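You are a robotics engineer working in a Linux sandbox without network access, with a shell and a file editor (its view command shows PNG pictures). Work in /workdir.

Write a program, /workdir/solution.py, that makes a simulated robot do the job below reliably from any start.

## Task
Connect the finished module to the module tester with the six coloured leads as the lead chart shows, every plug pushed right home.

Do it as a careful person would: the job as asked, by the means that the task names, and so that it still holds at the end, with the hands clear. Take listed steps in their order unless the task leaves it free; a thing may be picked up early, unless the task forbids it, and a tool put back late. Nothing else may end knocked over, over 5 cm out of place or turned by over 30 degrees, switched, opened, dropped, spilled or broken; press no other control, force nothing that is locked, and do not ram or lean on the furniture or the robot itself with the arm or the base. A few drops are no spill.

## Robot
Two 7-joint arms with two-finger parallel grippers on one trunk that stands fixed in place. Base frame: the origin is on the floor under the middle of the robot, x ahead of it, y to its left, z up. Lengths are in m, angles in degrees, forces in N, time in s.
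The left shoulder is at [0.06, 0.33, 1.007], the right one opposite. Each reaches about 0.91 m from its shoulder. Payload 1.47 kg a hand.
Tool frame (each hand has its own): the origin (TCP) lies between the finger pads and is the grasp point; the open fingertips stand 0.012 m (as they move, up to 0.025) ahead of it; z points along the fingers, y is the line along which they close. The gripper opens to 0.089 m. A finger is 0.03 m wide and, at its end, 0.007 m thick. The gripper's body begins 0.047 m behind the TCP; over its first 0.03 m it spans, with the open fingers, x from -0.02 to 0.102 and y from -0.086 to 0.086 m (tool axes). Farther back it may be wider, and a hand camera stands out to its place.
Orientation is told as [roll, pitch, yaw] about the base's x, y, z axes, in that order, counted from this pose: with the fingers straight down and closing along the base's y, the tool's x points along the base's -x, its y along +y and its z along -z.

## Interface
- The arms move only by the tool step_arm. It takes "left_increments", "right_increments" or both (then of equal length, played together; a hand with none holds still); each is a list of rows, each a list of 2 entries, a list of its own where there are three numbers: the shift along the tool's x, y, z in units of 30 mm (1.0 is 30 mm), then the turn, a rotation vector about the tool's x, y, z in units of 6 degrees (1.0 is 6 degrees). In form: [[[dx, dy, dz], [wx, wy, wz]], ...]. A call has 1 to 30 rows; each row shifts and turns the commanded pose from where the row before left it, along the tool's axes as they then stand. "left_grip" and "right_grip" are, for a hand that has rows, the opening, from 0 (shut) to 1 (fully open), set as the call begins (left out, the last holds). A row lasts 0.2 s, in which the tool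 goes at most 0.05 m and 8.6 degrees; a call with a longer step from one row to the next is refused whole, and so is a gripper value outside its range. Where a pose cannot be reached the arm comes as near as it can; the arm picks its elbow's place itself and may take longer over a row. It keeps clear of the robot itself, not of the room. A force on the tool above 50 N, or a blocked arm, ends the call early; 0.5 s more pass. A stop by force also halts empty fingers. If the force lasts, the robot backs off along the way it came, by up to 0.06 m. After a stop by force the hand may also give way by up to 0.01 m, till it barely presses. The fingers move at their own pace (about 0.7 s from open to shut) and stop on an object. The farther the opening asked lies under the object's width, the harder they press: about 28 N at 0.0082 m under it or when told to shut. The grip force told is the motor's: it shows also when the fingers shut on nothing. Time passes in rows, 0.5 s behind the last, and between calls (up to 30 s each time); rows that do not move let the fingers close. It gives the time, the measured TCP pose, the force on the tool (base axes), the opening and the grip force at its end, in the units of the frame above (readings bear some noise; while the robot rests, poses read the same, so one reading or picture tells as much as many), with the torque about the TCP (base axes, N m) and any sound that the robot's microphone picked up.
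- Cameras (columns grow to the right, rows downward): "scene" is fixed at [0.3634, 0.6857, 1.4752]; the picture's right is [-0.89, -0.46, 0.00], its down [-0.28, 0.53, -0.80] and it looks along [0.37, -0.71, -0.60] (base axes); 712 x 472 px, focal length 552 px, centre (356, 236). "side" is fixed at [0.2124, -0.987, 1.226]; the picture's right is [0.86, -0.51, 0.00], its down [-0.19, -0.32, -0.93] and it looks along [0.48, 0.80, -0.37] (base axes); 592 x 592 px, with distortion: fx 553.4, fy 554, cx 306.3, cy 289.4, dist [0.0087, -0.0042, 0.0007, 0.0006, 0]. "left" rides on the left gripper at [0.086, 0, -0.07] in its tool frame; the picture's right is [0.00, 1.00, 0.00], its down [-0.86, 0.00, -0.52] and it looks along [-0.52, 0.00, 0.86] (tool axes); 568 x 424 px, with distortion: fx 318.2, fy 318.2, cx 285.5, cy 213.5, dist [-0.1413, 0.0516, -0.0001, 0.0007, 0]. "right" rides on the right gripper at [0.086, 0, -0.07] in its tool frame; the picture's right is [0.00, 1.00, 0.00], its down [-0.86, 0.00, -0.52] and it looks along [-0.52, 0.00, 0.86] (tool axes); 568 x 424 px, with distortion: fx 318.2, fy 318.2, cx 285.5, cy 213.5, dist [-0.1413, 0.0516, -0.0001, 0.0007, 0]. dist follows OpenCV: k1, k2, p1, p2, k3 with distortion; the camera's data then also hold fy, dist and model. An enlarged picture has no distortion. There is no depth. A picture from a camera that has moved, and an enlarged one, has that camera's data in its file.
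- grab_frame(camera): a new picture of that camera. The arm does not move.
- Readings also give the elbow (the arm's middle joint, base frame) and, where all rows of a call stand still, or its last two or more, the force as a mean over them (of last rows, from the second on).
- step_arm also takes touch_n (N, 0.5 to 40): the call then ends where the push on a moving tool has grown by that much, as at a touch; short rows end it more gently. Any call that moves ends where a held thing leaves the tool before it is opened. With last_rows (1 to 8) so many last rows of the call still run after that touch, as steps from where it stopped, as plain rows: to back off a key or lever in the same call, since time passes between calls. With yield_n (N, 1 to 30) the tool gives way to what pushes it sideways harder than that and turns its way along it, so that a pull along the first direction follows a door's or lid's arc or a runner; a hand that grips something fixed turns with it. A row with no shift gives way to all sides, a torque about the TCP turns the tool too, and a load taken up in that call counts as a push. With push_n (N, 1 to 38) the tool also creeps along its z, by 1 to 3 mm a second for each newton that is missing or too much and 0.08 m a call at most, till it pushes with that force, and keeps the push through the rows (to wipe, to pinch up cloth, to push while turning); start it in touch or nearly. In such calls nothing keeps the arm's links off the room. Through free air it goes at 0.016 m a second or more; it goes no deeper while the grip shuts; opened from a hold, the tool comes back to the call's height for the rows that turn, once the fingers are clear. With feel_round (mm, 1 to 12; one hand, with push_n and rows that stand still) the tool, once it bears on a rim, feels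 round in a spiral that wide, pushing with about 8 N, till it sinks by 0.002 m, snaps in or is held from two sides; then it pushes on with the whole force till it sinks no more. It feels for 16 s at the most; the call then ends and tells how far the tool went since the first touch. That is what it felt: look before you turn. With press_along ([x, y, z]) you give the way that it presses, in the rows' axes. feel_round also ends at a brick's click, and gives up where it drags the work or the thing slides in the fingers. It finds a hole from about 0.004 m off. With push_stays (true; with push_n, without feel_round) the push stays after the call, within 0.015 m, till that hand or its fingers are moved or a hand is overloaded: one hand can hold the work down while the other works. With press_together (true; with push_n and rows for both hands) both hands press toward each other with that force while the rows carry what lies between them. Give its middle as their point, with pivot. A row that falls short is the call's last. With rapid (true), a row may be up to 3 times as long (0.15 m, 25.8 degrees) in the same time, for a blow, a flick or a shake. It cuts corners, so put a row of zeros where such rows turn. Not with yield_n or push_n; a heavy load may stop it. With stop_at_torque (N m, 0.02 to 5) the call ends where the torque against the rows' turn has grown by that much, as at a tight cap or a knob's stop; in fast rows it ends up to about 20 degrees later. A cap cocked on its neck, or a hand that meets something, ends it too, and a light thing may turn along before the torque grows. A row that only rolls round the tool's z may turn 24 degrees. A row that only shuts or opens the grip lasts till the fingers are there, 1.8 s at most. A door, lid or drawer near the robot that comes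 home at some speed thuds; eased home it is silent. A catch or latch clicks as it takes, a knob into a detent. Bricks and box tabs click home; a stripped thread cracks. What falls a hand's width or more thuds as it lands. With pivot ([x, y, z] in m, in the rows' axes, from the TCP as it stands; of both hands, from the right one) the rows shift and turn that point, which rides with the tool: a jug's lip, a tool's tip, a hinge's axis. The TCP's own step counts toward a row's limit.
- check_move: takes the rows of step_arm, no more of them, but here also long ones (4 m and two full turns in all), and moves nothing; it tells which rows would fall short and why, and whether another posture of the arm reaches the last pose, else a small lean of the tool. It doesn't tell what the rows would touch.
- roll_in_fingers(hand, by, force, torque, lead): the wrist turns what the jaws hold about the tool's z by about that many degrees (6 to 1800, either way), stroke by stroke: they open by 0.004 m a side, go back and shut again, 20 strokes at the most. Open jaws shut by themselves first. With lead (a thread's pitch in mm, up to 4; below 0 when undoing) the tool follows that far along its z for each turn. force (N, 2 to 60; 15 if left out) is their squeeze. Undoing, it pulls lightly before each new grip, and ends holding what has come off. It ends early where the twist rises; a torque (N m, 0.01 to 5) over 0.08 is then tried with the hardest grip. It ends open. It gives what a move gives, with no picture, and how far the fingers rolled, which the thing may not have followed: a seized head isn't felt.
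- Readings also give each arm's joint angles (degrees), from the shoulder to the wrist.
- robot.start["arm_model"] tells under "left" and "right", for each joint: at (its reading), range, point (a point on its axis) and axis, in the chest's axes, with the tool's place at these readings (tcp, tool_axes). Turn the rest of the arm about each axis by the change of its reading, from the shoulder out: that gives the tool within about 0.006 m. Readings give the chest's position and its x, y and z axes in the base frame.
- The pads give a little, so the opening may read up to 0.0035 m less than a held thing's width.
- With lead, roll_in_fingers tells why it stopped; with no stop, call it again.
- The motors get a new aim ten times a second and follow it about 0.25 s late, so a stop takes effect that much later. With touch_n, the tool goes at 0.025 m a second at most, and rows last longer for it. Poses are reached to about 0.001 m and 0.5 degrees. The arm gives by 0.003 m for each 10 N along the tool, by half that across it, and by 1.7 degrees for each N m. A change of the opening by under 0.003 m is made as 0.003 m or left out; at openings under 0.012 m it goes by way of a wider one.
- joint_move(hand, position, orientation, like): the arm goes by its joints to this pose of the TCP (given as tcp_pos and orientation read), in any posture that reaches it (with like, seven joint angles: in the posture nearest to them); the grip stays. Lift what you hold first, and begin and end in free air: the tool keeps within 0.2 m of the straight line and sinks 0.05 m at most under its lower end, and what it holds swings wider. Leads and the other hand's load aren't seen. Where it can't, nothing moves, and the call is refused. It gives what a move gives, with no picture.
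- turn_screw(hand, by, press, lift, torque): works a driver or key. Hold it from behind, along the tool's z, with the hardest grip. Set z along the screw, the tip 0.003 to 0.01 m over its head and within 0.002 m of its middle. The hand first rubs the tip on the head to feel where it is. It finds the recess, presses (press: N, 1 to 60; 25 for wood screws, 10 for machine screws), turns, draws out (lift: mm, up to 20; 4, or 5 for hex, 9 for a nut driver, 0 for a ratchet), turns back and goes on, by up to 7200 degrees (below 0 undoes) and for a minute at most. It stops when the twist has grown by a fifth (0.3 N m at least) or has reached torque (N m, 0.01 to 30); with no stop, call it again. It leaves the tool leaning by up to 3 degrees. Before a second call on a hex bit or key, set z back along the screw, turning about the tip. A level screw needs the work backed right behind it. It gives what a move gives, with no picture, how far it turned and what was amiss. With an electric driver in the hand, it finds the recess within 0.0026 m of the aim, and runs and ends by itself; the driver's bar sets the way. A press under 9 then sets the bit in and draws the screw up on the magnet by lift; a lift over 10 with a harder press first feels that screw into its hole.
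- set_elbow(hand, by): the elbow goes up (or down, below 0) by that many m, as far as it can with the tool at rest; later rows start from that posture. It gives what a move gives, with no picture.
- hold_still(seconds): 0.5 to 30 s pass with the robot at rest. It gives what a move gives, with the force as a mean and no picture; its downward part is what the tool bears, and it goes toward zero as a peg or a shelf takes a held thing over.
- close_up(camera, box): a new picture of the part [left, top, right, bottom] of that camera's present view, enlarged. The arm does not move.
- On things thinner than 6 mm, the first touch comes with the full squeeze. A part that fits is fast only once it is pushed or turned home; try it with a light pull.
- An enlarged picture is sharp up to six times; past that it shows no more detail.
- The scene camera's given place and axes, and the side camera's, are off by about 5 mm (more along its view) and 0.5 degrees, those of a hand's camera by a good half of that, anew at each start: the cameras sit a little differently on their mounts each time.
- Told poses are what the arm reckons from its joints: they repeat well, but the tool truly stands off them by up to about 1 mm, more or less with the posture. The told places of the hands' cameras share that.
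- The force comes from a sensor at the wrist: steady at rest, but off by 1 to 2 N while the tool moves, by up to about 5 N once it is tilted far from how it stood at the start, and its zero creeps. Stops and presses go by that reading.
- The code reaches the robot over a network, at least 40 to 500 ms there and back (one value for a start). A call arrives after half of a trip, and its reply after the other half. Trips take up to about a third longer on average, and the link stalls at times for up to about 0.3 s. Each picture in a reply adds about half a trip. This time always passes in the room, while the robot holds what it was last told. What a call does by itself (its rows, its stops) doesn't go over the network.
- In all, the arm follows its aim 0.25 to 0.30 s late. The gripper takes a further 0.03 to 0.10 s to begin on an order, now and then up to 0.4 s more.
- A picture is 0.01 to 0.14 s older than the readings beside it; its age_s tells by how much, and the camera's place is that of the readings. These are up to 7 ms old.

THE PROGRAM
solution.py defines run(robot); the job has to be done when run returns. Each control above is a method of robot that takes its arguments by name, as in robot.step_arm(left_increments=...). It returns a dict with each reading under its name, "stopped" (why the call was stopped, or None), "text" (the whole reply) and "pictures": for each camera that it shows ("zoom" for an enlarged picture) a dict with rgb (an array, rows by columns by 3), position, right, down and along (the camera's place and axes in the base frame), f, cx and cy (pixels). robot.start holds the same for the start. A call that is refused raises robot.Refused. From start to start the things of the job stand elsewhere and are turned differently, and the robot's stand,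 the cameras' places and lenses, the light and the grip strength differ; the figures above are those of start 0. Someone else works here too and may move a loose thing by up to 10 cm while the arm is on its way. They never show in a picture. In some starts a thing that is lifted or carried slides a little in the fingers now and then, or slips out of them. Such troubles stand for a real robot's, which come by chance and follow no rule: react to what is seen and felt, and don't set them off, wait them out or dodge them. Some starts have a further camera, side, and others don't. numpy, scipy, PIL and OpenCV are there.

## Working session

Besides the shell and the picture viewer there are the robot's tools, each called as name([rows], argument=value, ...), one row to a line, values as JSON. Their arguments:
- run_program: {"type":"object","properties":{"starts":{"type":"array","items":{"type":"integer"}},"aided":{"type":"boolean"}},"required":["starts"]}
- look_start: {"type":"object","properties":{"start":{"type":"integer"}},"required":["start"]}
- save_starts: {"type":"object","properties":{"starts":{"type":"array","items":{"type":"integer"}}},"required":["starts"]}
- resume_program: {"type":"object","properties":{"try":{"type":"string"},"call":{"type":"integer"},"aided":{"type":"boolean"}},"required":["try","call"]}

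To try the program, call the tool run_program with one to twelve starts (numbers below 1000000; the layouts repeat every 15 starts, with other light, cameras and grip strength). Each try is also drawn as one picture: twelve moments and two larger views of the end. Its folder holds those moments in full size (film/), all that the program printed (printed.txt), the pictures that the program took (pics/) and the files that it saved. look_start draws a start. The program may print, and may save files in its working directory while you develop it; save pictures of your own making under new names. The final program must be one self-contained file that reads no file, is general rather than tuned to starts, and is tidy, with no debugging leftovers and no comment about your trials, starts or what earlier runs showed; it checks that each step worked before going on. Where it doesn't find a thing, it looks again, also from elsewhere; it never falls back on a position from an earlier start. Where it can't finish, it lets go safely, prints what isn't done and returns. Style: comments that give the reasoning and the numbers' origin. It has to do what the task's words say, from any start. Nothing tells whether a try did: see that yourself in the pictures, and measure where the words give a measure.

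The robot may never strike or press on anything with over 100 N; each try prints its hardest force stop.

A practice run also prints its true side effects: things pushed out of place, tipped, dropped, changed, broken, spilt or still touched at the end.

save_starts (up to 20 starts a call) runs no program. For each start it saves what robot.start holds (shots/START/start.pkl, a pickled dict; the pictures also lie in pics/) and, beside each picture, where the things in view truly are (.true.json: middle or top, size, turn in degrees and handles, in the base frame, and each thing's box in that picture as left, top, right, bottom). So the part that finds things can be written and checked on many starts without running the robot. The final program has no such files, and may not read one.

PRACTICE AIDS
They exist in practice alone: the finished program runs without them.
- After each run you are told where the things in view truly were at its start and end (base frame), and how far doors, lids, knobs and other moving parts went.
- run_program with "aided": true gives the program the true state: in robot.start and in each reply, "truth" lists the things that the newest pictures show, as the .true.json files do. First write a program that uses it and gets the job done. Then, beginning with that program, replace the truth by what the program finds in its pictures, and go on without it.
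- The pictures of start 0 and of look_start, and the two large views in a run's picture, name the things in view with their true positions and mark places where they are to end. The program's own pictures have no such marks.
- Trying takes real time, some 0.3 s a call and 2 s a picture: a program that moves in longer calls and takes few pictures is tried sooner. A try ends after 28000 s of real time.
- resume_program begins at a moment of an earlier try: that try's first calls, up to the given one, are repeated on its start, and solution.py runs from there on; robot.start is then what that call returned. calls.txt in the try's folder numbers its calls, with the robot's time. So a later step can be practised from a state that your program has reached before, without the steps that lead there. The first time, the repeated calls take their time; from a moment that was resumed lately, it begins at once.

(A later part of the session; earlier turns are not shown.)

View /workdir/runs/027_start30/film.png

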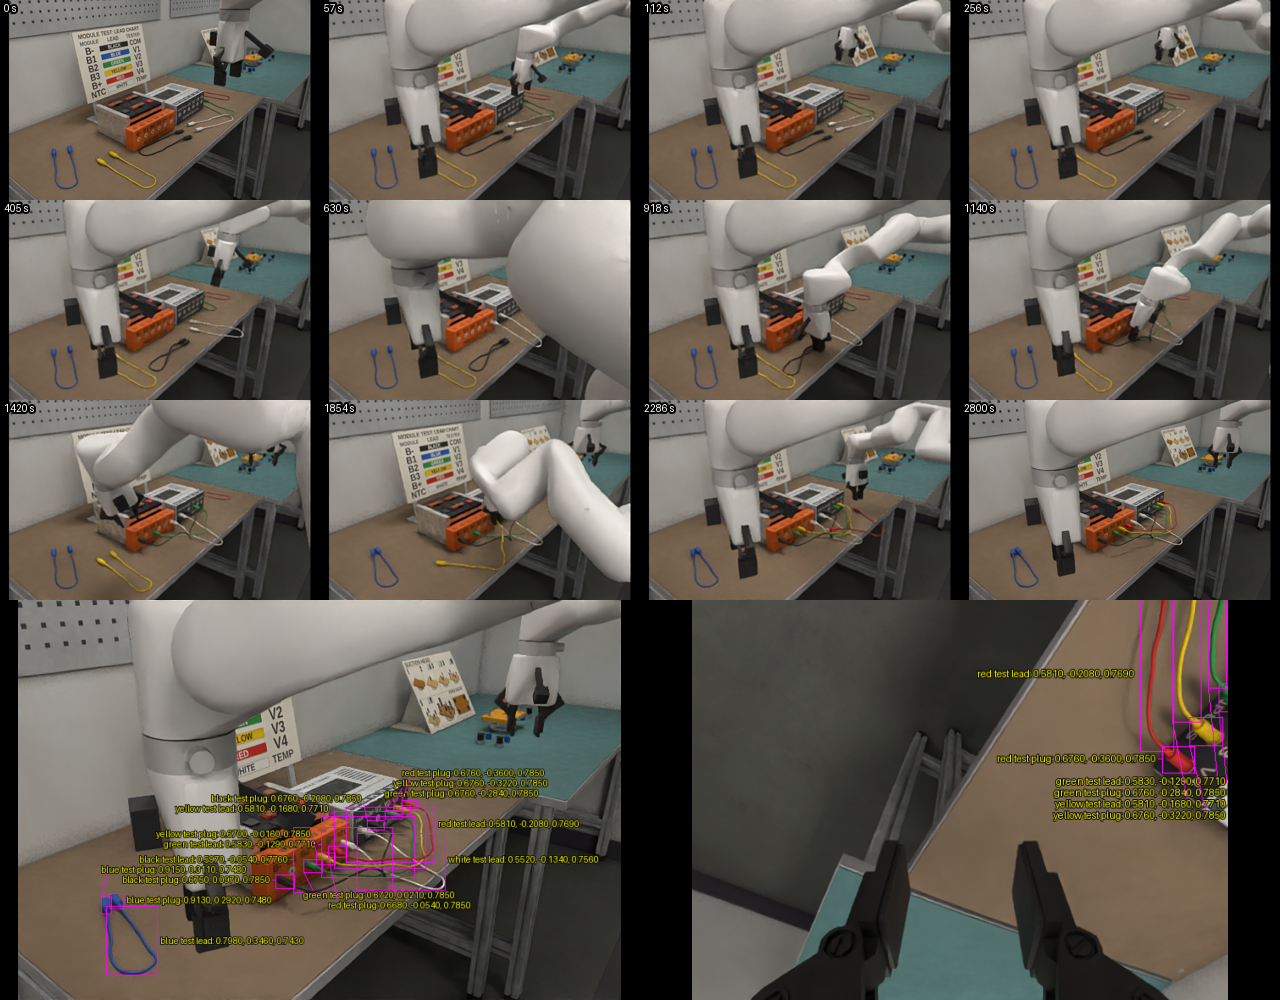

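```bash
cd /workdir && sed -n 480,1130p solution.py
```

```text
        return self.centre + points @ self.axes.T


def outline(view, plug):
    """Points on the plug's outline in this view (in the plug's axes), and their outward normals in pixels."""
    angles = np.linspace(0, 2 * np.pi, 32, endpoint=False)
    hulls = []
    for part in PLUG_PARTS:
        points = np.vstack([np.column_stack([np.full(32, s), r * np.cos(angles), r * np.sin(angles)])
                            for s, r in part])
        pixels = np.float32(view.project(plug.place(points)))
        order = cv2.convexHull(pixels, returnPoints=False)[:, 0]
        hulls.append((points[order], pixels[order]))
    rim, normals, parts = [], [], []
    for part, (points, pixels) in enumerate(hulls):
        others = [other for _, other in hulls if other is not pixels]
        for a, b, p, q in zip(points, np.roll(points, -1, 0), pixels, np.roll(pixels, -1, 0)):
            normal = np.array([q[1] - p[1], p[0] - q[0]]) / np.linalg.norm(q - p)
            normal *= np.sign(normal @ (p - pixels.mean(0)))
            count = max(1, round(np.linalg.norm(b - a) / 0.0015))
            for share in (np.arange(count) + 0.5) / count:
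                at = (p + share * (q - p)).tolist()
                if all(cv2.pointPolygonTest(other, at, True) < -2 for other in others):
                    rim.append(a + share * (b - a))
                    normals.append(normal)
                    parts.append(part)
    return np.array(rim), np.array(normals), np.array(parts)


def contrast(view, pixels, normals):
    """How much the colour changes across these pixels."""
    inside, outside = (view.sample(pixels + side * normals, view.soft) for side in (-2, 2))
    return np.linalg.norm(inside - outside, axis=-1) / 2


def slide_plug(view, plug, alongs, acrosses):
    """Of all these shifts of the plug, the one whose outline meets most edges.

    The long sides look much the same at any shift, so the parts of the outline that face along
    the plug count most: the shoulders, the front and the pin's tip.
    """
    ahead = view.project(plug.tip) - view.project(plug.centre)
    shifts = np.array([(along, across, 0.0) for along in alongs for across in acrosses]) @ plug.axes.T
    rim, normals, _ = outline(view, plug)
    weights = np.abs(normals @ ahead) / np.linalg.norm(ahead) + 0.2
    pixels = view.project(plug.place(rim) + shifts[:, None])
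    scores = np.sqrt(np.minimum(contrast(view, pixels, normals), 1.5)) @ weights
    return Plug(plug.colour, plug.centre + shifts[scores.argmax()], plug.yaw, plug.rise)


def find_edges(view, plug, span):
    """Seek the true edge within span (m) of each point of the plug's outline.

    A wide search follows the map of the plug's own colour, which other things' edges cannot
    mislead; the last, narrow one takes the sharpest change of any colour, and includes the pin.
    """
    rim, normals, parts = outline(view, plug)
    scale = view.focal[0] / ((plug.centre - view.at) @ view.axes[:, 2])      # pixels a metre
    steps = np.linspace(-span, span, 41)
    pixels = view.project(plug.place(rim))
    lines = pixels[:, None] + steps[:, None] * scale * normals[:, None]
    if span > 0.0012:
        gap, own = max(0.0006 * scale, 1.0) * normals[:, None], view.colours[plug.colour]
        strength = (view.sample(lines - gap, own) - view.sample(lines + gap, own)) * (parts < 2)[:, None]
    else:
        strength = contrast(view, lines, normals[:, None])
    best = np.argmax(strength * (1 - 0.4 * (steps / span) ** 2), axis=1)
    each = np.arange(len(rim))
    weights = ramp(strength[each, best], 0.2, 0.6) * (best > 0) * (best < 40)
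    return rim, normals / scale, lines[each, best], weights


def fit_plug(views, guess, spread, rough=True):
    """Fit the plug's outline to one or more pictures, from a rough guess or from within 1 mm.

    spread is how far off the guess may be: along, across, up (m), yaw and rise (degrees).
    Gives the plug and the share of its outline that lies on a true edge.
    """
    spread, change = np.array(spread), np.zeros(5)
    for span in (0.007, 0.005, 0.003, 0.002) * rough + (0.0009, 0.0009):
        edges = [find_edges(view, guess.moved(change * spread), span) for view in views]
        weights = np.concatenate([each[3] for each in edges])

        def misses(x):
            plug = guess.moved(x * spread)
            return np.concatenate([((view.project(plug.place(rim)) - found) * normals).sum(1)
                                   for view, (rim, normals, found, _) in zip(views, edges)])

        def misfit(x):
            # Neighbouring points err together, hence the halved weight; stray edges count ever less.
            error = misses(x) / (span / 4)
            return np.r_[0.5 * weights * np.sign(error) * np.sqrt(np.log1p(error ** 2)), x]

        change = least_squares(misfit, change, max_nfev=12).x
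    on_edge = (weights > 0.3) & (np.abs(misses(change)) < 0.0004)
    return guess.moved(change * spread), on_edge.mean()


def place_plug(views, expected, benches):
    """The best fit to close pictures, from several guesses: a cord may hold a plug's tail up or draw it down.

    benches are maps of the last picture at rising heights, since a plug may also hang on other cords.
    """
    fits = []
    for level, bench in enumerate(benches):
        guesses = [p for _, p in bench.plugs(expected.colour) if p.apart(expected) < 0.035] + [expected] * (not fits)
        # A shiny pin and a cord can look alike, so where two looks disagree on the way round, try both.
        guesses += [Plug(p.colour, p.centre, p.yaw + 180) for p in guesses if p.along @ expected.along < 0]
        for guess, (rise, raised) in product(guesses, ((0, 0), (-18, 0.005), (14, 0.002))):
            ray = (views[-1].at - guess.centre) / (views[-1].at - guess.centre)[2]
            plug, quality = fit_plug(views, Plug(guess.colour, guess.centre + raised * ray, guess.yaw, rise),
                                     (0.005, 0.004, 0.002 * len(views), 10, 4 * len(views)))
            # The lead's other plug may lie right beside this one, and fit as well.
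            fits.append((quality - 0.002 * abs(plug.rise) - 0.02 * level - 6 * guess.apart(expected), plug, quality))
        _, plug, quality = max(fits, key=lambda fit: fit[0])
        if quality > 0.7:
            break
    return plug, quality


def place_held_plug(view, expected):
    """The best fit to a plug between the fingers, where it can only have slid or tipped.

    A plug that tips forward hides its pin and so fits rather well by chance: in doubt, not tipped.
    """
    fits = []
    for rise in range(-12, 13, 4):
        guess = slide_plug(view, expected.moved(np.array([0, 0, 0, 0, rise])),
                           np.arange(-0.008, 0.008, 0.0003), np.linspace(-0.0015, 0.0015, 7))
        fits.append(fit_plug([view], guess, (0.002, 0.0007, 0.001, 0.7, 3), rough=False))
    return max(fits, key=lambda fit: fit[1] - 0.012 * abs(fit[0].rise - expected.rise))


def filling(view, plug):
    """How much of the plug's body shows its colour."""
    along, across = np.meshgrid(np.linspace(-0.012, 0.012, 9), np.linspace(-0.004, 0.004, 5))
    inside = np.stack([along, across, 0 * along], -1)
    return view.sample(view.project(plug.place(inside)), view.colours[plug.colour]).mean()


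def patches(angle, *rectangles):
    """A kernel that averages over rectangles (from, to along; from, to across; mm) turned by angle."""
    x, y = np.mgrid[-46:47, -46:47]
    along, across = x * np.cos(angle) + y * np.sin(angle), y * np.cos(angle) - x * np.sin(angle)
    kernel = sum((a <= along) & (along <= b) & (c <= across) & (across <= d) for a, b, c, d in rectangles)
    return np.float32(kernel / kernel.sum())


class BenchMap:
    """A picture redrawn as the bench seen from above, at the height of middle."""

    def __init__(self, view, hidden, middle, half_size):
        steps = np.arange(-half_size, half_size, CELL)
        self.points = middle + np.stack([*np.meshgrid(steps, steps, indexing="ij"), np.zeros([len(steps)] * 2)], -1)
        pixels = view.project(self.points)
        # Beyond 60 degrees from straight down a plug is too far drawn out to be told by its shape.
        steep = np.linalg.norm(self.points - view.at, axis=-1) < 2 * (view.at[2] - middle[2])
        self.seen = view.sample(pixels, np.float32(~hidden)) * steep
        # The grey floor and the bench's metal rim would pass for black and white: keep to the brown top.
        top = np.uint8(cv2.blur(view.sample(pixels, view.colours["bench"]) * self.seen, (9, 9)) > 0.8)
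        if top.any():
            cv2.fillConvexPoly(top, cv2.convexHull(cv2.findNonZero(top)), 1)
        self.maps = {name: view.sample(pixels, image) * self.seen * (1 if name in TINTS or name == "bench" else top)
                     for name, image in view.colours.items()}

    def least_along(self, image, plug, first, last):
        """The least value of a map under a stretch of the plug's axis; 0 beyond the map's rim."""
        cells = (plug.centre + np.outer(np.linspace(first, last, 5), plug.along) - self.points[0, 0]) / CELL
        return cv2.remap(image, np.float32(cells[None, :, 1::-1]), None, cv2.INTER_NEAREST).min()

    def shows(self, plug, margin=0.0):
        """Whether the whole of the plug's place, and the start of its cord, is in view by such a margin."""
        inside = cv2.distanceTransform(np.pad(np.uint8(self.seen > 0.5), 1), cv2.DIST_L2, 3)[1:-1, 1:-1]
        return self.least_along(inside, plug, -0.035, 0.02) * CELL > margin

    def room_for(self, colour):
        """A map of the distance to the nearest lead of another colour; 0 where the bench is not in view."""
        dark = self.maps["dark"] * (colour != "black") * (cv2.dilate(self.maps[colour], np.ones((5, 5))) < 0.4)
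        others = np.uint8(np.max([dark, *(self.maps[other] for other in CHART if other != colour)], axis=0) > 0.4)
        others = cv2.morphologyEx(others, cv2.MORPH_OPEN, np.ones((2, 2), np.uint8))       # specks of grain
        return np.float32(cv2.distanceTransform(1 - others, cv2.DIST_L2, 3) * CELL * (self.seen > 0.5))

    def plugs(self, colour):
        """The plugs of one colour that lie here, each with its score; a clear one gets about 1.1.

        A plug is a patch of its colour as large as the body, with bench about it, that ends
        bluntly on the pin's side and runs on as a cord on the other.
        """
        own = self.maps[colour]
        solid = cv2.blur(own, (9, 9)) > 0.6                # cords are too thin to pass this
        cut = np.pad(np.stack([own, self.maps["bench"], self.seen]), ((0, 0), (46, 46), (46, 46)))
        solid &= cv2.blur(self.maps["bench"], (51, 51)) > 0.2
        rows, columns = np.nonzero(solid[::2, ::2])
        if len(rows) == 0:
            return []
        windows = np.lib.stride_tricks.sliding_window_view(cut, (93, 93), (1, 2))
        scores = []
        for first in range(0, len(rows), 200):
            near = windows[:, 2 * rows[first:first + 200], 2 * columns[first:first + 200]].reshape(3, -1, 93 * 93)
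            (body, left, right, nose, cord), (*_, bench), (shown, *_) = (
                np.moveaxis((layer @ kernels).reshape(len(layer), 36, -1), -1, 0)
                for layer, kernels in zip(near, (PLUG_KERNELS, BENCH_KERNELS, SEEN_KERNELS)))
            score = body - 0.3 * (left + right) - 0.7 * nose + 0.4 * np.minimum(cord, 0.4)
            scores.append(score * (body > 0.55) * (bench > 0.3) * (shown > 0.85))
        scores = np.vstack(scores)
        found = []
        for k in np.argsort(-scores.max(1)):
            centre = self.points[2 * rows[k], 2 * columns[k]]
            if scores[k].max() < 0.7:
                break
            if all(abs((centre - p.centre) @ p.axes[:, 1]) > 0.014 or abs((centre - p.centre) @ p.along) > 0.048
                   for _, p in found):
                found.append((scores[k].max(), Plug(colour, centre, wrap(10.0 * scores[k].argmax()))))
        return found

    def crosses(self, colour, plugs):
        """The area (cells) of one lead's colour within the loop of another, which has not been moved yet.

        Such a loop reaches 0.22 m back from its two plugs.
        """
        corners = np.array([plug.centre - back * plug.along for plug in plugs for back in (0, 0.22)])
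        loop = np.zeros(self.seen.shape, np.uint8)
        cv2.fillConvexPoly(loop, cv2.convexHull(np.int32((corners - self.points[0, 0])[:, 1::-1] / CELL)), 1)
        return int((cv2.dilate(loop, np.ones((9, 9), np.uint8)) & (self.maps[colour] > 0.4)).sum())

    def lies_over(self, upper, lower):
        """The area (cells) in which one lead's cord fills a gap in the other's."""
        top, under = (np.uint8(self.maps[colour] > 0.4) for colour in (upper, lower))
        bridged = cv2.morphologyEx(under, cv2.MORPH_CLOSE, np.uint8(disc(7, 7, 1) > 0.5))
        return int((bridged & top & ~under).sum())


def kernels(*zones):
    """For each of 36 yaws, one flat averaging kernel a zone."""
    return np.column_stack([patches(np.radians(10 * k), *zone).ravel() for k in range(36) for zone in zones])


PLUG_KERNELS = kernels([(-14, 14, -6, 6)], [(-14, 14, 11, 16)], [(-14, 14, -16, -11)],
                       [(21, 30, -8, -4), (21, 30, 4, 8), (36, 44, -4, 4)], [(-44, -20, -4, 4)])
BENCH_KERNELS = kernels([(-25, 25, 12, 22), (-25, 25, -22, -12)])
SEEN_KERNELS = kernels([(-30, 25, -8, 8)])


# ---------------------------------------------------------------- planning the moves

FINGERTIP, FINGER_HALF, FINGER_THICK = 0.0248, 0.015, 0.007   # nearly shut: ahead of the TCP; half width
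LOOK_OPENING = 0.045     # wide enough to see a plug between the fingers
CARRY_HEIGHT = 0.075     # of a carried plug over the bench: it clears the seated ones by 15 mm
TRAVEL_HEIGHT = 0.19     # of the empty hand's TCP: its fingertips clear the module by 45 mm
CORD = 0.42              # a lead's length between its plugs
HOIST_HEIGHT = 0.54      # a lead hangs 0.47 m down from the held plug, so it then clears the other cords
HOVER = 0.06             # the fingertips wait so far over a plug for the last look
DRAW_BACK = 0.025        # what stands out before the fingers; so far back, it is out from under any cord

# Where the fingers may take a plug -> its thickness there. "rear" leaves the body's front free to go
# into a socket; "cone" and "pin" serve where something lies or stands too near the body.
HOLDS = {"rear": 2 * PLUG_RADIUS, "body": 2 * PLUG_RADIUS, "cone": 0.007, "pin": 0.004}
FIRM = ("rear", "body")


def hand_hull(opening):
    """Points on the hand (tool frame), from its outline in front and side pictures.

    Each part is a row of cross sections: x from, x to, half width, z.
    """
    half = opening / 2
    parts = (((-0.015, 0.015, half + 0.007, FINGERTIP), (-0.015, 0.015, half + 0.014, 0.017),
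              (-0.016, 0.016, half + 0.018, -0.022)),                                              # fingers
             ((-0.008, 0.008, half + 0.018, -0.022), (-0.008, 0.008, 0.053 + 0.44 * opening, -0.043),
< truncated lines 270-401 >
...tre - self.arm.aim[:3]) @ axes
        x, _, z = (-1 if self.backward else 1) * plug.along @ axes
        self.tilt = np.degrees(np.arctan2(z, -x))

    def hand_for(self, centre, yaw, tilt, lean=0.0):
        """The hand's pose that puts the held plug's middle at centre."""
        turned = pose(np.zeros(3), yaw, tilt, lean)
        return shifted(turned, centre - axes_of(turned) @ self.held)

    def hand_at(self, goal, shift=0.0):
        return self.hand_for(goal.centre + shift, self.yaw + wrap(goal.yaw - self.plug.yaw), self.tilt, self.goal_lean)

    def hull(self):
        """The shut hand with the plug in it."""
        along = heading(180 * self.backward) @ axes_of(pose(np.zeros(3), 0, self.tilt))
        return np.vstack([hand_hull(self.thickness), self.held + np.outer([-0.025, BODY_HALF, PIN_TIP], along)])

    def is_clear(self, station, neighbours, margin):
        """Whether the hand gets down to the plug without meeting a solid or landing on another loose plug."""
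        half = self.opening / 2 + FINGER_THICK
        tips = np.array([(x, y, FINGERTIP) for x in np.linspace(-FINGER_HALF, FINGER_HALF, 7)
                         for y in np.linspace(-half, half, 7)]) @ axes_of(self.grasp).T + self.grasp[:3]
        bodies = [other.centre + s * other.along for other in neighbours for s in np.linspace(-0.012, 0.009, 6)]
        return (all(np.linalg.norm((tips - point)[:, :2], axis=1).min() > 0.004 + margin for point in bodies)
                and station.room([self.hover, self.grasp], hand_hull(self.opening)) > margin
                and station.room([self.hover], hand_hull(LOOK_OPENING)) > margin)

    def side_view(self, station):
        """A pose that looks at the plug as the hover does, but from round its axis; None if there is no room."""
        for lean in sorted((self.lean + more for more in (24, -24)), key=abs) + [self.lean + 14, self.lean - 14]:
            other = Grip(self.arm, self.plug, self.hold, self.backward, self.tilt, lean)
            at = shifted(other.hover, -0.02 * other.down)
            if self.arm.reaches(at) and station.room([at, self.hover], hand_hull(LOOK_OPENING)) > 0.003:
                return at
        return None

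    def lift_off(self, station):
        """How every way begins: a little back, then up. Gives those two poses, and where the plug then is."""
        # A cord that lay over the pin would be lifted with it, and end up pinched in the socket.
        draws = (0.0015 * UP - share * DRAW_BACK * heading(self.plug.yaw) for share in (1, 0.5))
        clear = (shift for shift in draws if station.room([shifted(self.grasp, shift)], self.hull()) > 0.005)
        drawn = next(clear, np.zeros(3))
        raised = drawn + self.down * (station.top + CARRY_HEIGHT - self.plug.centre[2]) / self.down[2]
        return [shifted(self.grasp, drawn), shifted(self.grasp, raised)], self.plug.centre + raised

    def is_open(self, station, path):
        """Whether a way is in reach and clear of the solids."""
        return (all(self.arm.reaches(at) and abs(self.arm.wound(at[3], at[:3]) - at[3]) < 1 for at in path)
                and station.room(path[1:-1], self.hull()) > 0.005
                and station.room(path[-2:], hand_hull(self.opening)) > 0.002)

    def lean_for(self, station, home):
        """Where one box stands before the other, the knuckles get past its corner only by leaning away."""
        def worth(lean):
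            way_in = [self.hand_for(home.centre - out * home.along, home.yaw, self.tilt, lean) for out in (0.036, 0)]
            return station.room(way_in, hand_hull(self.opening)) - 0.0001 * abs(lean)

        return max((0, 7, -7), key=worth)

    def carry(self, station, goal):
        """The low way from the grasp to the goal, or None: to the lane, along it, and on."""
        height = station.top + CARRY_HEIGHT
        seating = station.is_in_socket(goal)
        start, raised = self.lift_off(station)
        self.goal_lean = self.lean_for(station, goal) if seating else 0
        back = max((goal.centre[0] - station.lane) / goal.along[0], 0.095 * seating)
        lift = (height - goal.centre[2]) * UP
        over = self.hand_at(goal, lift - back * goal.along)
        if seating:
            over[4] -= 18                    # the pin dips, so that the camera sees the plug against the bench
            end = [over, self.hand_at(goal, -0.036 * goal.along), self.hand_at(goal)]
        else:
            end = [over, self.hand_at(goal, lift), self.hand_at(goal)]
        # On a long way the plug leads its cord along the lane; else the cord's stiff loop would be
        # pushed over the bench's edge and draw the other plug after it.
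        way = goal.centre[1] - raised[1]
        turn = wrap(75 * np.sign(way) - self.plug.yaw)
        leads = not seating and abs(way) > 0.15 and abs(turn) < 125
        for share in (1.0, 0.6, 0.3) * int(leads) + (0.0,):
            path = list(start)
            if share or raised[0] > station.lane + 0.03:
                stops = [raised[1]] + [goal.centre[1] - 0.07 * np.sign(way)] * bool(share)
                path += [self.hand_for([station.lane, y, height], self.yaw + share * turn, self.tilt, lean)
                         for y, lean in zip(stops, (self.lean, 0.0))]
            if self.is_open(station, path + end):
                return path + end
        return None

    def hoist(self, station, goal):
        """The high way to the goal, or None: so far up that the whole lead hangs free, across, and down.

        The hand tilts as it rises, for reach and so that the cord leaves the plug downward. On the
        way down the cord folds at its bend, which pushes the lower plug 0.1 m to the side where it
        lay. So the hand is turned outward, and that push goes forward, away from the bench's edge.
        """
        start, raised = self.lift_off(station)
        down, sign = self.hand_at(goal), -1 if self.backward else 1
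        (x, y, _), side, lane = goal.centre, self.arm.side, station.lane + 0.03
        stops = ((lane, raised[1], 0.2, 0, 30), (lane, raised[1], HOIST_HEIGHT, 0, 55),
                 (x - 0.08, y + 0.06 * side, HOIST_HEIGHT, 50, 55), (x - 0.08, y + 0.06 * side, 0.3, 50, 45),
                 (x - 0.02, y + 0.02 * side, 0.17, 20, max(25, sign * self.tilt)))
        aloft = [self.arm.drawn_in(self.hand_for([*place, station.top + height], down[3] + side * turn, sign * tilt))
                 for *place, height, turn, tilt in stops]
        path = [*start, *aloft, shifted(down, (CARRY_HEIGHT - PLUG_RADIUS) * UP), down]
        return path if self.hold in FIRM and self.is_open(station, path) else None


def grips(station, arms, plug, holds, neighbours=(), margin=0.004):
    """The grips that are in reach and clear of everything, the firmest first."""
    forward, backward = (10, 0, -10, 20), (0, 10, -10, -20, -30, -40, -50)
    found = []
    for arm, hold in product(arms, holds):
        if hold == "rear":
            ways, leans = [(False, tilt) for tilt in (4, 10, 16)], (0, 7)
        else:
            # The pads' lowest corner must be where the pin is; behind the cone it can still catch the cord.
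            ways = [(turned, tilt) for turned, tilts in enumerate((forward, backward)) for tilt in tilts
                    if hold == "body" or abs(tilt) <= 10 and (hold == "cone" or tilt * (0.5 - turned) >= 0)]
            # Leaning fingers slide off the cone's taper.
            leans = (0, 7) + (12, 16, 20, 23) * (hold != "cone") + (26, 29) * (hold == "body")
        for turned, tilt in ways:
            options = (Grip(arm, plug, hold, bool(turned), tilt, side * lean) for lean in leans for side in (1, -1))
            found += islice((g for g in options if arm.reaches(g.grasp) and arm.reaches(g.hover)
                             and g.is_clear(station, neighbours, margin)), 1)
    # Only a hand that faces backward can turn a plug's pin toward the middle as far as it likes.
    return sorted(found, key=lambda g: 2 * abs(g.lean) + 0.3 * abs(g.tilt) - 15 * g.backward + 20 * (g.hold == "rear")
                  + 60 * (g.hold not in FIRM) + 20 * abs(g.arm.shoulder[1] - plug.centre[1]))


# ---------------------------------------------------------------- the job

KINDS = ("module", "tester")
OTHER = {"module": "tester", "tester": "module"}
SLACK = 0.38             # two plugs of a lead may be so far apart without pulling the cord taut
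TRAIL = 0.22             # a plug that is dragged by the cord trails at least so far behind the other
SNAG = 7                 # N: well over a dragged lead's pull, under the 9 that unseat a plug
FEEL = 10                # N: brings a pin two thirds of the way in, and does not twist the plug if the pin misses
PUSHES = (13, 17, 20)    # N: a plug snaps home at 12 to 16; from about 22 the tester slides
SIDE_STIFFNESS = 1500    # N/m of the outstretched arm across a push
OUT = 0.0015             # a plug that stands out more is not home; before it snaps it stands out 3 mm or more
PATIENCE = 3600          # s: well over twice what the job takes, at some 20 moves of 70 s


class Job:
    def __init__(self, robot):
        self.arms = [Arm(robot, "left"), Arm(robot, "right")]
        self.station = None
        self.labels = {}                                     # kind of box -> the map of the labels on its top
        self.loose = {colour: [] for colour in CHART}        # the plugs on the bench, as last seen
        self.last_seen = {}                                  # colour -> where to look first for a lost plug
        self.doubted = []                                    # what passed for a plug from afar, but not from close by
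        self.cords = None                                    # a map of the cords, from the last look down
        self.failures = Counter()                            # (end, hold, backward) -> failed tries since a move worked
        self.laid = []                                       # where plugs were laid since one last went into a socket
        self.done = {}                                       # (colour, kind of box) seen right home -> the gap seen

    def clock(self):
        return max(arm.reply["clock"] for arm in self.arms)

    def tell(self, news):
        print(f"{self.clock():5.0f} s  {news}")

    def note_trouble(self, trouble):
        self.tell(f"Looking again: {trouble}.")

    # ------------------------------------------------------------ getting about

    def route(self, arm, target):
        """An empty hand's way to a pose; large turns are made over the bench's front, where the wrist is free."""
        if np.linalg.norm((target - arm.aim)[:3]) < 0.04 and np.abs(target - arm.aim)[3:].max() < 15:
            return [target]
        start, over = (arm.drawn_in(shifted(at, max(self.station.top + TRAVEL_HEIGHT - at[2], 0) * UP))
                       for at in (arm.aim, target))
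        if abs(target[3] - start[3]) < 40:
            return [start, over, target]
        front = [np.r_[min(at[0], self.station.lane + 0.05), at[1:]] for at in (start, over)]
        return [start, *front, over, target]

    def park(self, arm):
        """Out of the other arm's way, and back into the known posture, from which the arm drifts as it works."""
        for nudge in ((0, 0, 0), (-0.04, 0, 0.04), (0, 0.06 * arm.side, 0.04), (-0.06, 0.06 * arm.side, 0.06)):
            if arm.parked:
                return
            if any(nudge):
                arm.go(shifted(arm.aim, nudge))
            arm.go(*self.route(arm, arm.park_pose))
            # A move by the joints may sink by 50 mm, so it has to begin well over the boxes.
            if arm.aim[2] > self.station.top + TRAVEL_HEIGHT + 0.02:
                with suppress(Trouble):
                    arm.reset_posture()
        if not arm.parked:
            raise Trouble(f"the {arm.name} arm cannot be parked")

    def give_room(self, arm=None):
        for other in self.arms:
            if other is not arm:
                self.park(other)

    def go_to(self, arm, target, opening):
        """Bring an empty hand to a pose; if its posture does not allow that, once more from the known one."""
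        self.give_room(arm)
        if not arm.go(*self.route(arm, target), opening=opening, settle=2):
            self.park(arm)
            arm.must_go(*self.route(arm, target), opening=opening, settle=2)

    # ------------------------------------------------------------ looking

    def over_box(self, arm, box):
        """A pose from which the labels on the box's top are seen in the middle of the picture."""
        return arm.drawn_in(pose(box.middle - 0.04 * box.inward + 0.15 * UP, box.yaw, 12))

    def set_up(self):
        for arm in self.arms:
            arm.reset_posture()
        boxes = []
        for arm, kind in zip(self.arms, KINDS):
            box = measure_box(arm, kind)
            boxes.append(box)
            # Most of what lies right before a box is bare bench.
            back, across = np.meshgrid(np.arange(0.02, 0.12, 0.004), np.arange(-0.1, 0.1, 0.004))
            arm.must_go(pose(box.middle - 0.12 * box.inward + 0.16 * UP, box.yaw, 0), settle=1)
            view = arm.look()
            patch = box.middle - back[..., None] * box.inward + across[..., None] * box.left - SOCKET_HEIGHT * UP
            arm.bench_tint = np.median(tint_and_light(view.sample(view.project(patch)))[0], axis=(0, 1))
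            arm.must_go(self.over_box(arm, box), settle=3)
            self.labels[kind] = lid_map(arm.look(), box)
            arm.must_go(arm.park_pose)
            arm.reset_posture()
        self.station = Station(*boxes)

    def check_box(self, kind):
        """See whether a box has slid, as the light tester does at a hard push or pull. Tells whether it has."""
        arm, box = self.arms[KINDS.index(kind)], self.station.boxes[kind]
        self.park(arm)                       # the same posture as at first has the same errors
        self.go_to(arm, self.over_box(arm, box), WIDE_OPEN)
        found = follow_box(arm.look(), box, self.labels[kind])
        if np.linalg.norm(found.sockets - box.sockets, axis=1).max() < 0.001:
            return False
        self.tell(f"The {kind} has slid by {1000 * np.linalg.norm(found.middle - box.middle):.0f} mm.")
        self.station.boxes[kind] = found
        return True

    def bench_map(self, arm, view, middle, half_size, height=PLUG_RADIUS):
        middle = np.array([*middle[:2], self.station.top + height])
        return BenchMap(view, self.station.hidden(view, arm), middle, half_size)

    def look_down(self, place, turn=0):
        """Look down on a part of the bench, and note the cords there. Gives the view and its map."""
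        # The arm on that side does it, but near the middle one that is already out will do.
        arm = min(self.arms, key=lambda arm: abs(place[1] - arm.shoulder[1]) + 0.25 * arm.parked)
        yaw = bearing(place - arm.shoulder) + turn * arm.side
```

```bash
cd /workdir && sed -n 745,885p solution.py
```

```text
    half = opening / 2
    parts = (((-0.015, 0.015, half + 0.007, FINGERTIP), (-0.015, 0.015, half + 0.014, 0.017),
              (-0.016, 0.016, half + 0.018, -0.022)),                                              # fingers
             ((-0.008, 0.008, half + 0.018, -0.022), (-0.008, 0.008, 0.053 + 0.44 * opening, -0.043),
              (-0.008, 0.008, 0.052, -0.072)),                                                     # knuckles
             ((-0.022, 0.03, 0.048, -0.047), (-0.036, 0.036, 0.052, -0.085),
              (-0.04, 0.04, 0.046, -0.15), (-0.06, 0.06, 0.06, -0.3)),                             # body, wrist
             ((-0.057, -0.03, 0.018, -0.087), (-0.057, -0.03, 0.018, -0.13)),                      # front block
             ((0.07, 0.112, 0.022, -0.062), (0.03, 0.112, 0.022, -0.1)))                           # camera
    sections = np.vstack([np.linspace(a, b, 5) for part in parts for a, b in zip(part, part[1:])])
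    return np.array([(x, y * width, z) for first, last, width, z in sections
                     for x in np.linspace(first, last, 3) for y in (-1, 0, 1)])


class Station:
    """The things that stand fixed: the bench's top, the two boxes, the chart, and the seated plugs."""

    def __init__(self, module, tester):
        self.boxes = {"module": module, "tester": tester}
        self.top = (module.middle[2] + tester.middle[2]) / 2 - SOCKET_HEIGHT
        self.gap = (module.sockets[-1] + tester.sockets[0]) / 2
        self.seated = set()      # of (colour, kind of box)

    @property
    def lane(self):
        """Plugs travel along this x: a carried pin stays clear of the seated plugs' ends."""
        return min(box.sockets[:, 0].min() for box in self.boxes.values()) - 0.085

    def home(self, colour, kind):
        """The plug as it sits when pushed right home: its body's front against the socket."""
        box = self.boxes[kind]
        return Plug(colour, box.socket(CHART[colour][kind == "tester"]) - BODY_HALF * box.inward, box.yaw)

    def is_in_socket(self, plug):
        return plug.centre[2] > self.top + SOCKET_HEIGHT - PLUG_RADIUS and self.clearance(plug.tip) < 0.002

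    def solids(self):
        """Each as a point on the socket axis' height, a yaw, and its extent (inward, left, up) from there."""
        module, tester = self.boxes.values()
        plugs = [self.home(*end) for end in self.seated]
        return [(tester.middle, tester.yaw, (0, -0.118, -SOCKET_HEIGHT), (0.205, 0.118, LID["tester"])),
                (module.middle, module.yaw, (0, -0.118, -SOCKET_HEIGHT), (0.04, 0.118, LID["module"])),
                (module.middle, module.yaw, (0.04, -0.115, -SOCKET_HEIGHT), (0.25, 0.115, 0.073)),
                (self.gap, 0.0, (0.28, -0.26, -SOCKET_HEIGHT), (0.4, 0.26, 0.45)),                 # the chart
                *((p.centre, p.yaw, (-0.03, -0.008, -0.008), (BODY_HALF, 0.008, 0.008)) for p in plugs)]

    def clearance(self, points):
        gaps = []
        for origin, yaw, low, high in self.solids():
            local = (points - origin) @ np.column_stack([heading(yaw), heading(yaw + 90), UP])
            gaps.append(np.linalg.norm(np.maximum(np.maximum(low - local, local - high), 0), axis=-1).min())
        return min(gaps)

    def room(self, path, hull):
        """The least clearance of the hull's points (tool frame) as the hand follows the path."""
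        poses = np.vstack([path[0], *[np.linspace(a, b, 7)[1:] for a, b in zip(path, path[1:])]])
        return self.clearance(np.vstack([each[:3] + hull @ axes_of(each).T for each in poses]))

    def hidden(self, view, arm):
        """The pixels that show a solid or a finger, and so not the bench."""
        mask = np.zeros(view.rgb.shape[:2], np.uint8)
        shapes = [origin + np.array(list(product(*zip(low, high)))) @ np.array([heading(yaw), heading(yaw + 90), UP])
                  for origin, yaw, low, high in self.solids()]
        half = arm.read("width") / 2
        tip = FINGERTIP - 0.013 * (half / 0.0445) ** 2       # the fingers draw back as they open
        for side in (-1, 1):
            finger = np.array([(x, side * (half + y), z) for x in (-0.016, 0.016)
                               for y, z in ((0, tip), (0.014, tip), (0, -0.05), (0.045, -0.05))])
            shapes.append(arm.aim[:3] + finger @ axes_of(arm.aim).T)
        for corners in shapes:
            if np.all((corners - view.at) @ view.axes[:, 2] > 0.01):
                cv2.fillConvexPoly(mask, cv2.convexHull(np.int32(view.project(corners))), 1)
        return cv2.dilate(mask, np.ones((5, 5), np.uint8)) > 0

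    def resting_places(self, colour, partner):
        """Where a plug may be laid down before the boxes, but not under a seated plug's cord.

        A cord keeps the bend at its middle, so it lies like two legs on a hinge. The plug is laid in
        line with its leg, as far as a hand can then take it; else it would swing there when let go.
        """
        sockets = np.vstack([box.sockets for box in self.boxes.values()])
        taken = [self.home(*end).centre[1] for end in self.seated]
        places = []
        for y, back in product(self.gap[1] + np.arange(-0.35, 0.351, 0.007), (0.05, 0.06, 0.07, 0.085)):
            front = sockets[np.argsort(abs(sockets[:, 1] - y))[:2], 0].min()
            yaw = np.degrees(np.arcsin(np.clip((y - partner[1]) / CORD, -0.4, 0.4)))
            if all(abs(y - other) > 0.025 for other in taken):
                places.append(Plug(colour, [front - back, y, self.top + PLUG_RADIUS], yaw))
        return places

    def side_places(self, colour, side):
        """Where a whole lead may be laid beside the boxes, with room for the hand between it and the box."""
        corner = self.boxes["module"].sockets[0] if side > 0 else self.boxes["tester"].sockets[-1]
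        return [Plug(colour, [self.lane + ahead, corner[1] + side * out, self.top + PLUG_RADIUS], 0)
                for ahead, out in product(np.arange(0.18, 0.241, 0.02), np.arange(0.1, 0.161, 0.015))]


class Grip:
    """A way to take a plug and to bring it to a goal.

    backward: the hand faces against the pin, which lets it tilt far and so reach far.
    tilt: counted from the plug, whose cord may hold its tail up or down.
    lean: about the plug's axis, to keep the knuckles off a box that stands beside the plug.
    """

    def __init__(self, arm, plug, hold, backward, tilt, lean):
        self.arm, self.plug, self.hold, self.backward, self.tilt, self.lean = arm, plug, hold, backward, tilt, lean
        self.thickness = HOLDS[hold]
        self.opening = max(self.thickness + 0.005, 0.012)
        self.yaw = arm.wound(plug.yaw + 180 * backward, plug.centre)
        # The fingers go down until their lowest corner meets the bench, so far past the plug's axis:
        slant, slope = np.radians(abs(lean)), np.radians(max(abs(tilt), 1))
        depth = (PLUG_RADIUS - (self.opening / 2 + FINGER_THICK) * np.sin(slant)) / np.cos(slant)
        # The plug's middle lies so far from that corner, toward the pad's other corner:
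        sign = 1 if tilt >= 0 else -1
        if hold == "rear":       # the body's front stands 6 mm out of the fingers
            ahead = 2 * FINGER_HALF * np.cos(slope) - BODY_HALF + 0.006
        elif hold == "body":     # the stretch where the pads touch the body is centred on it
            overlap = max(depth, 0.002)
            ahead = (min(overlap / np.tan(slope), 2 * FINGER_HALF) - overlap * np.tan(slope)) / 2
        else:                    # the pads pass 4 mm from the body's end
            ahead = FINGER_HALF + sign * (1 if backward == (hold == "pin") else -1) * (FINGER_HALF + BODY_HALF + 0.004)
        self.held = (np.array([sign * FINGER_HALF, 0, FINGERTIP])      # the plug's middle in the tool frame
                     + np.array([sign * ahead, 0, depth]) @ axes_of(pose(np.zeros(3), 0, tilt)))
        turn = Rotation.from_matrix(plug.axes) * Rotation.from_euler("ZXY", [180 * backward, lean, -tilt], degrees=True)
        axes = turn.as_matrix() @ FINGERS_DOWN
        self.grasp = pose_from(plug.centre - axes @ self.held, turn, self.yaw)
        down = axes[2, 1] * axes[:, 1] - UP                            # the steepest way along the pads
        self.down = down / np.linalg.norm(down)
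        self.hover = shifted(self.grasp, -HOVER * self.down)
        self.goal_lean = 0

    def note(self, plug):
        """Take over how this plug sits in the hand as it stands."""
        axes = axes_of(self.arm.aim)
        self.held = (plug.centre - self.arm.aim[:3]) @ axes
        x, _, z = (-1 if self.backward else 1) * plug.along @ axes
        self.tilt = np.degrees(np.arctan2(z, -x))

    def hand_for(self, centre, yaw, tilt, lean=0.0):
        """The hand's pose that puts the held plug's middle at centre."""
```

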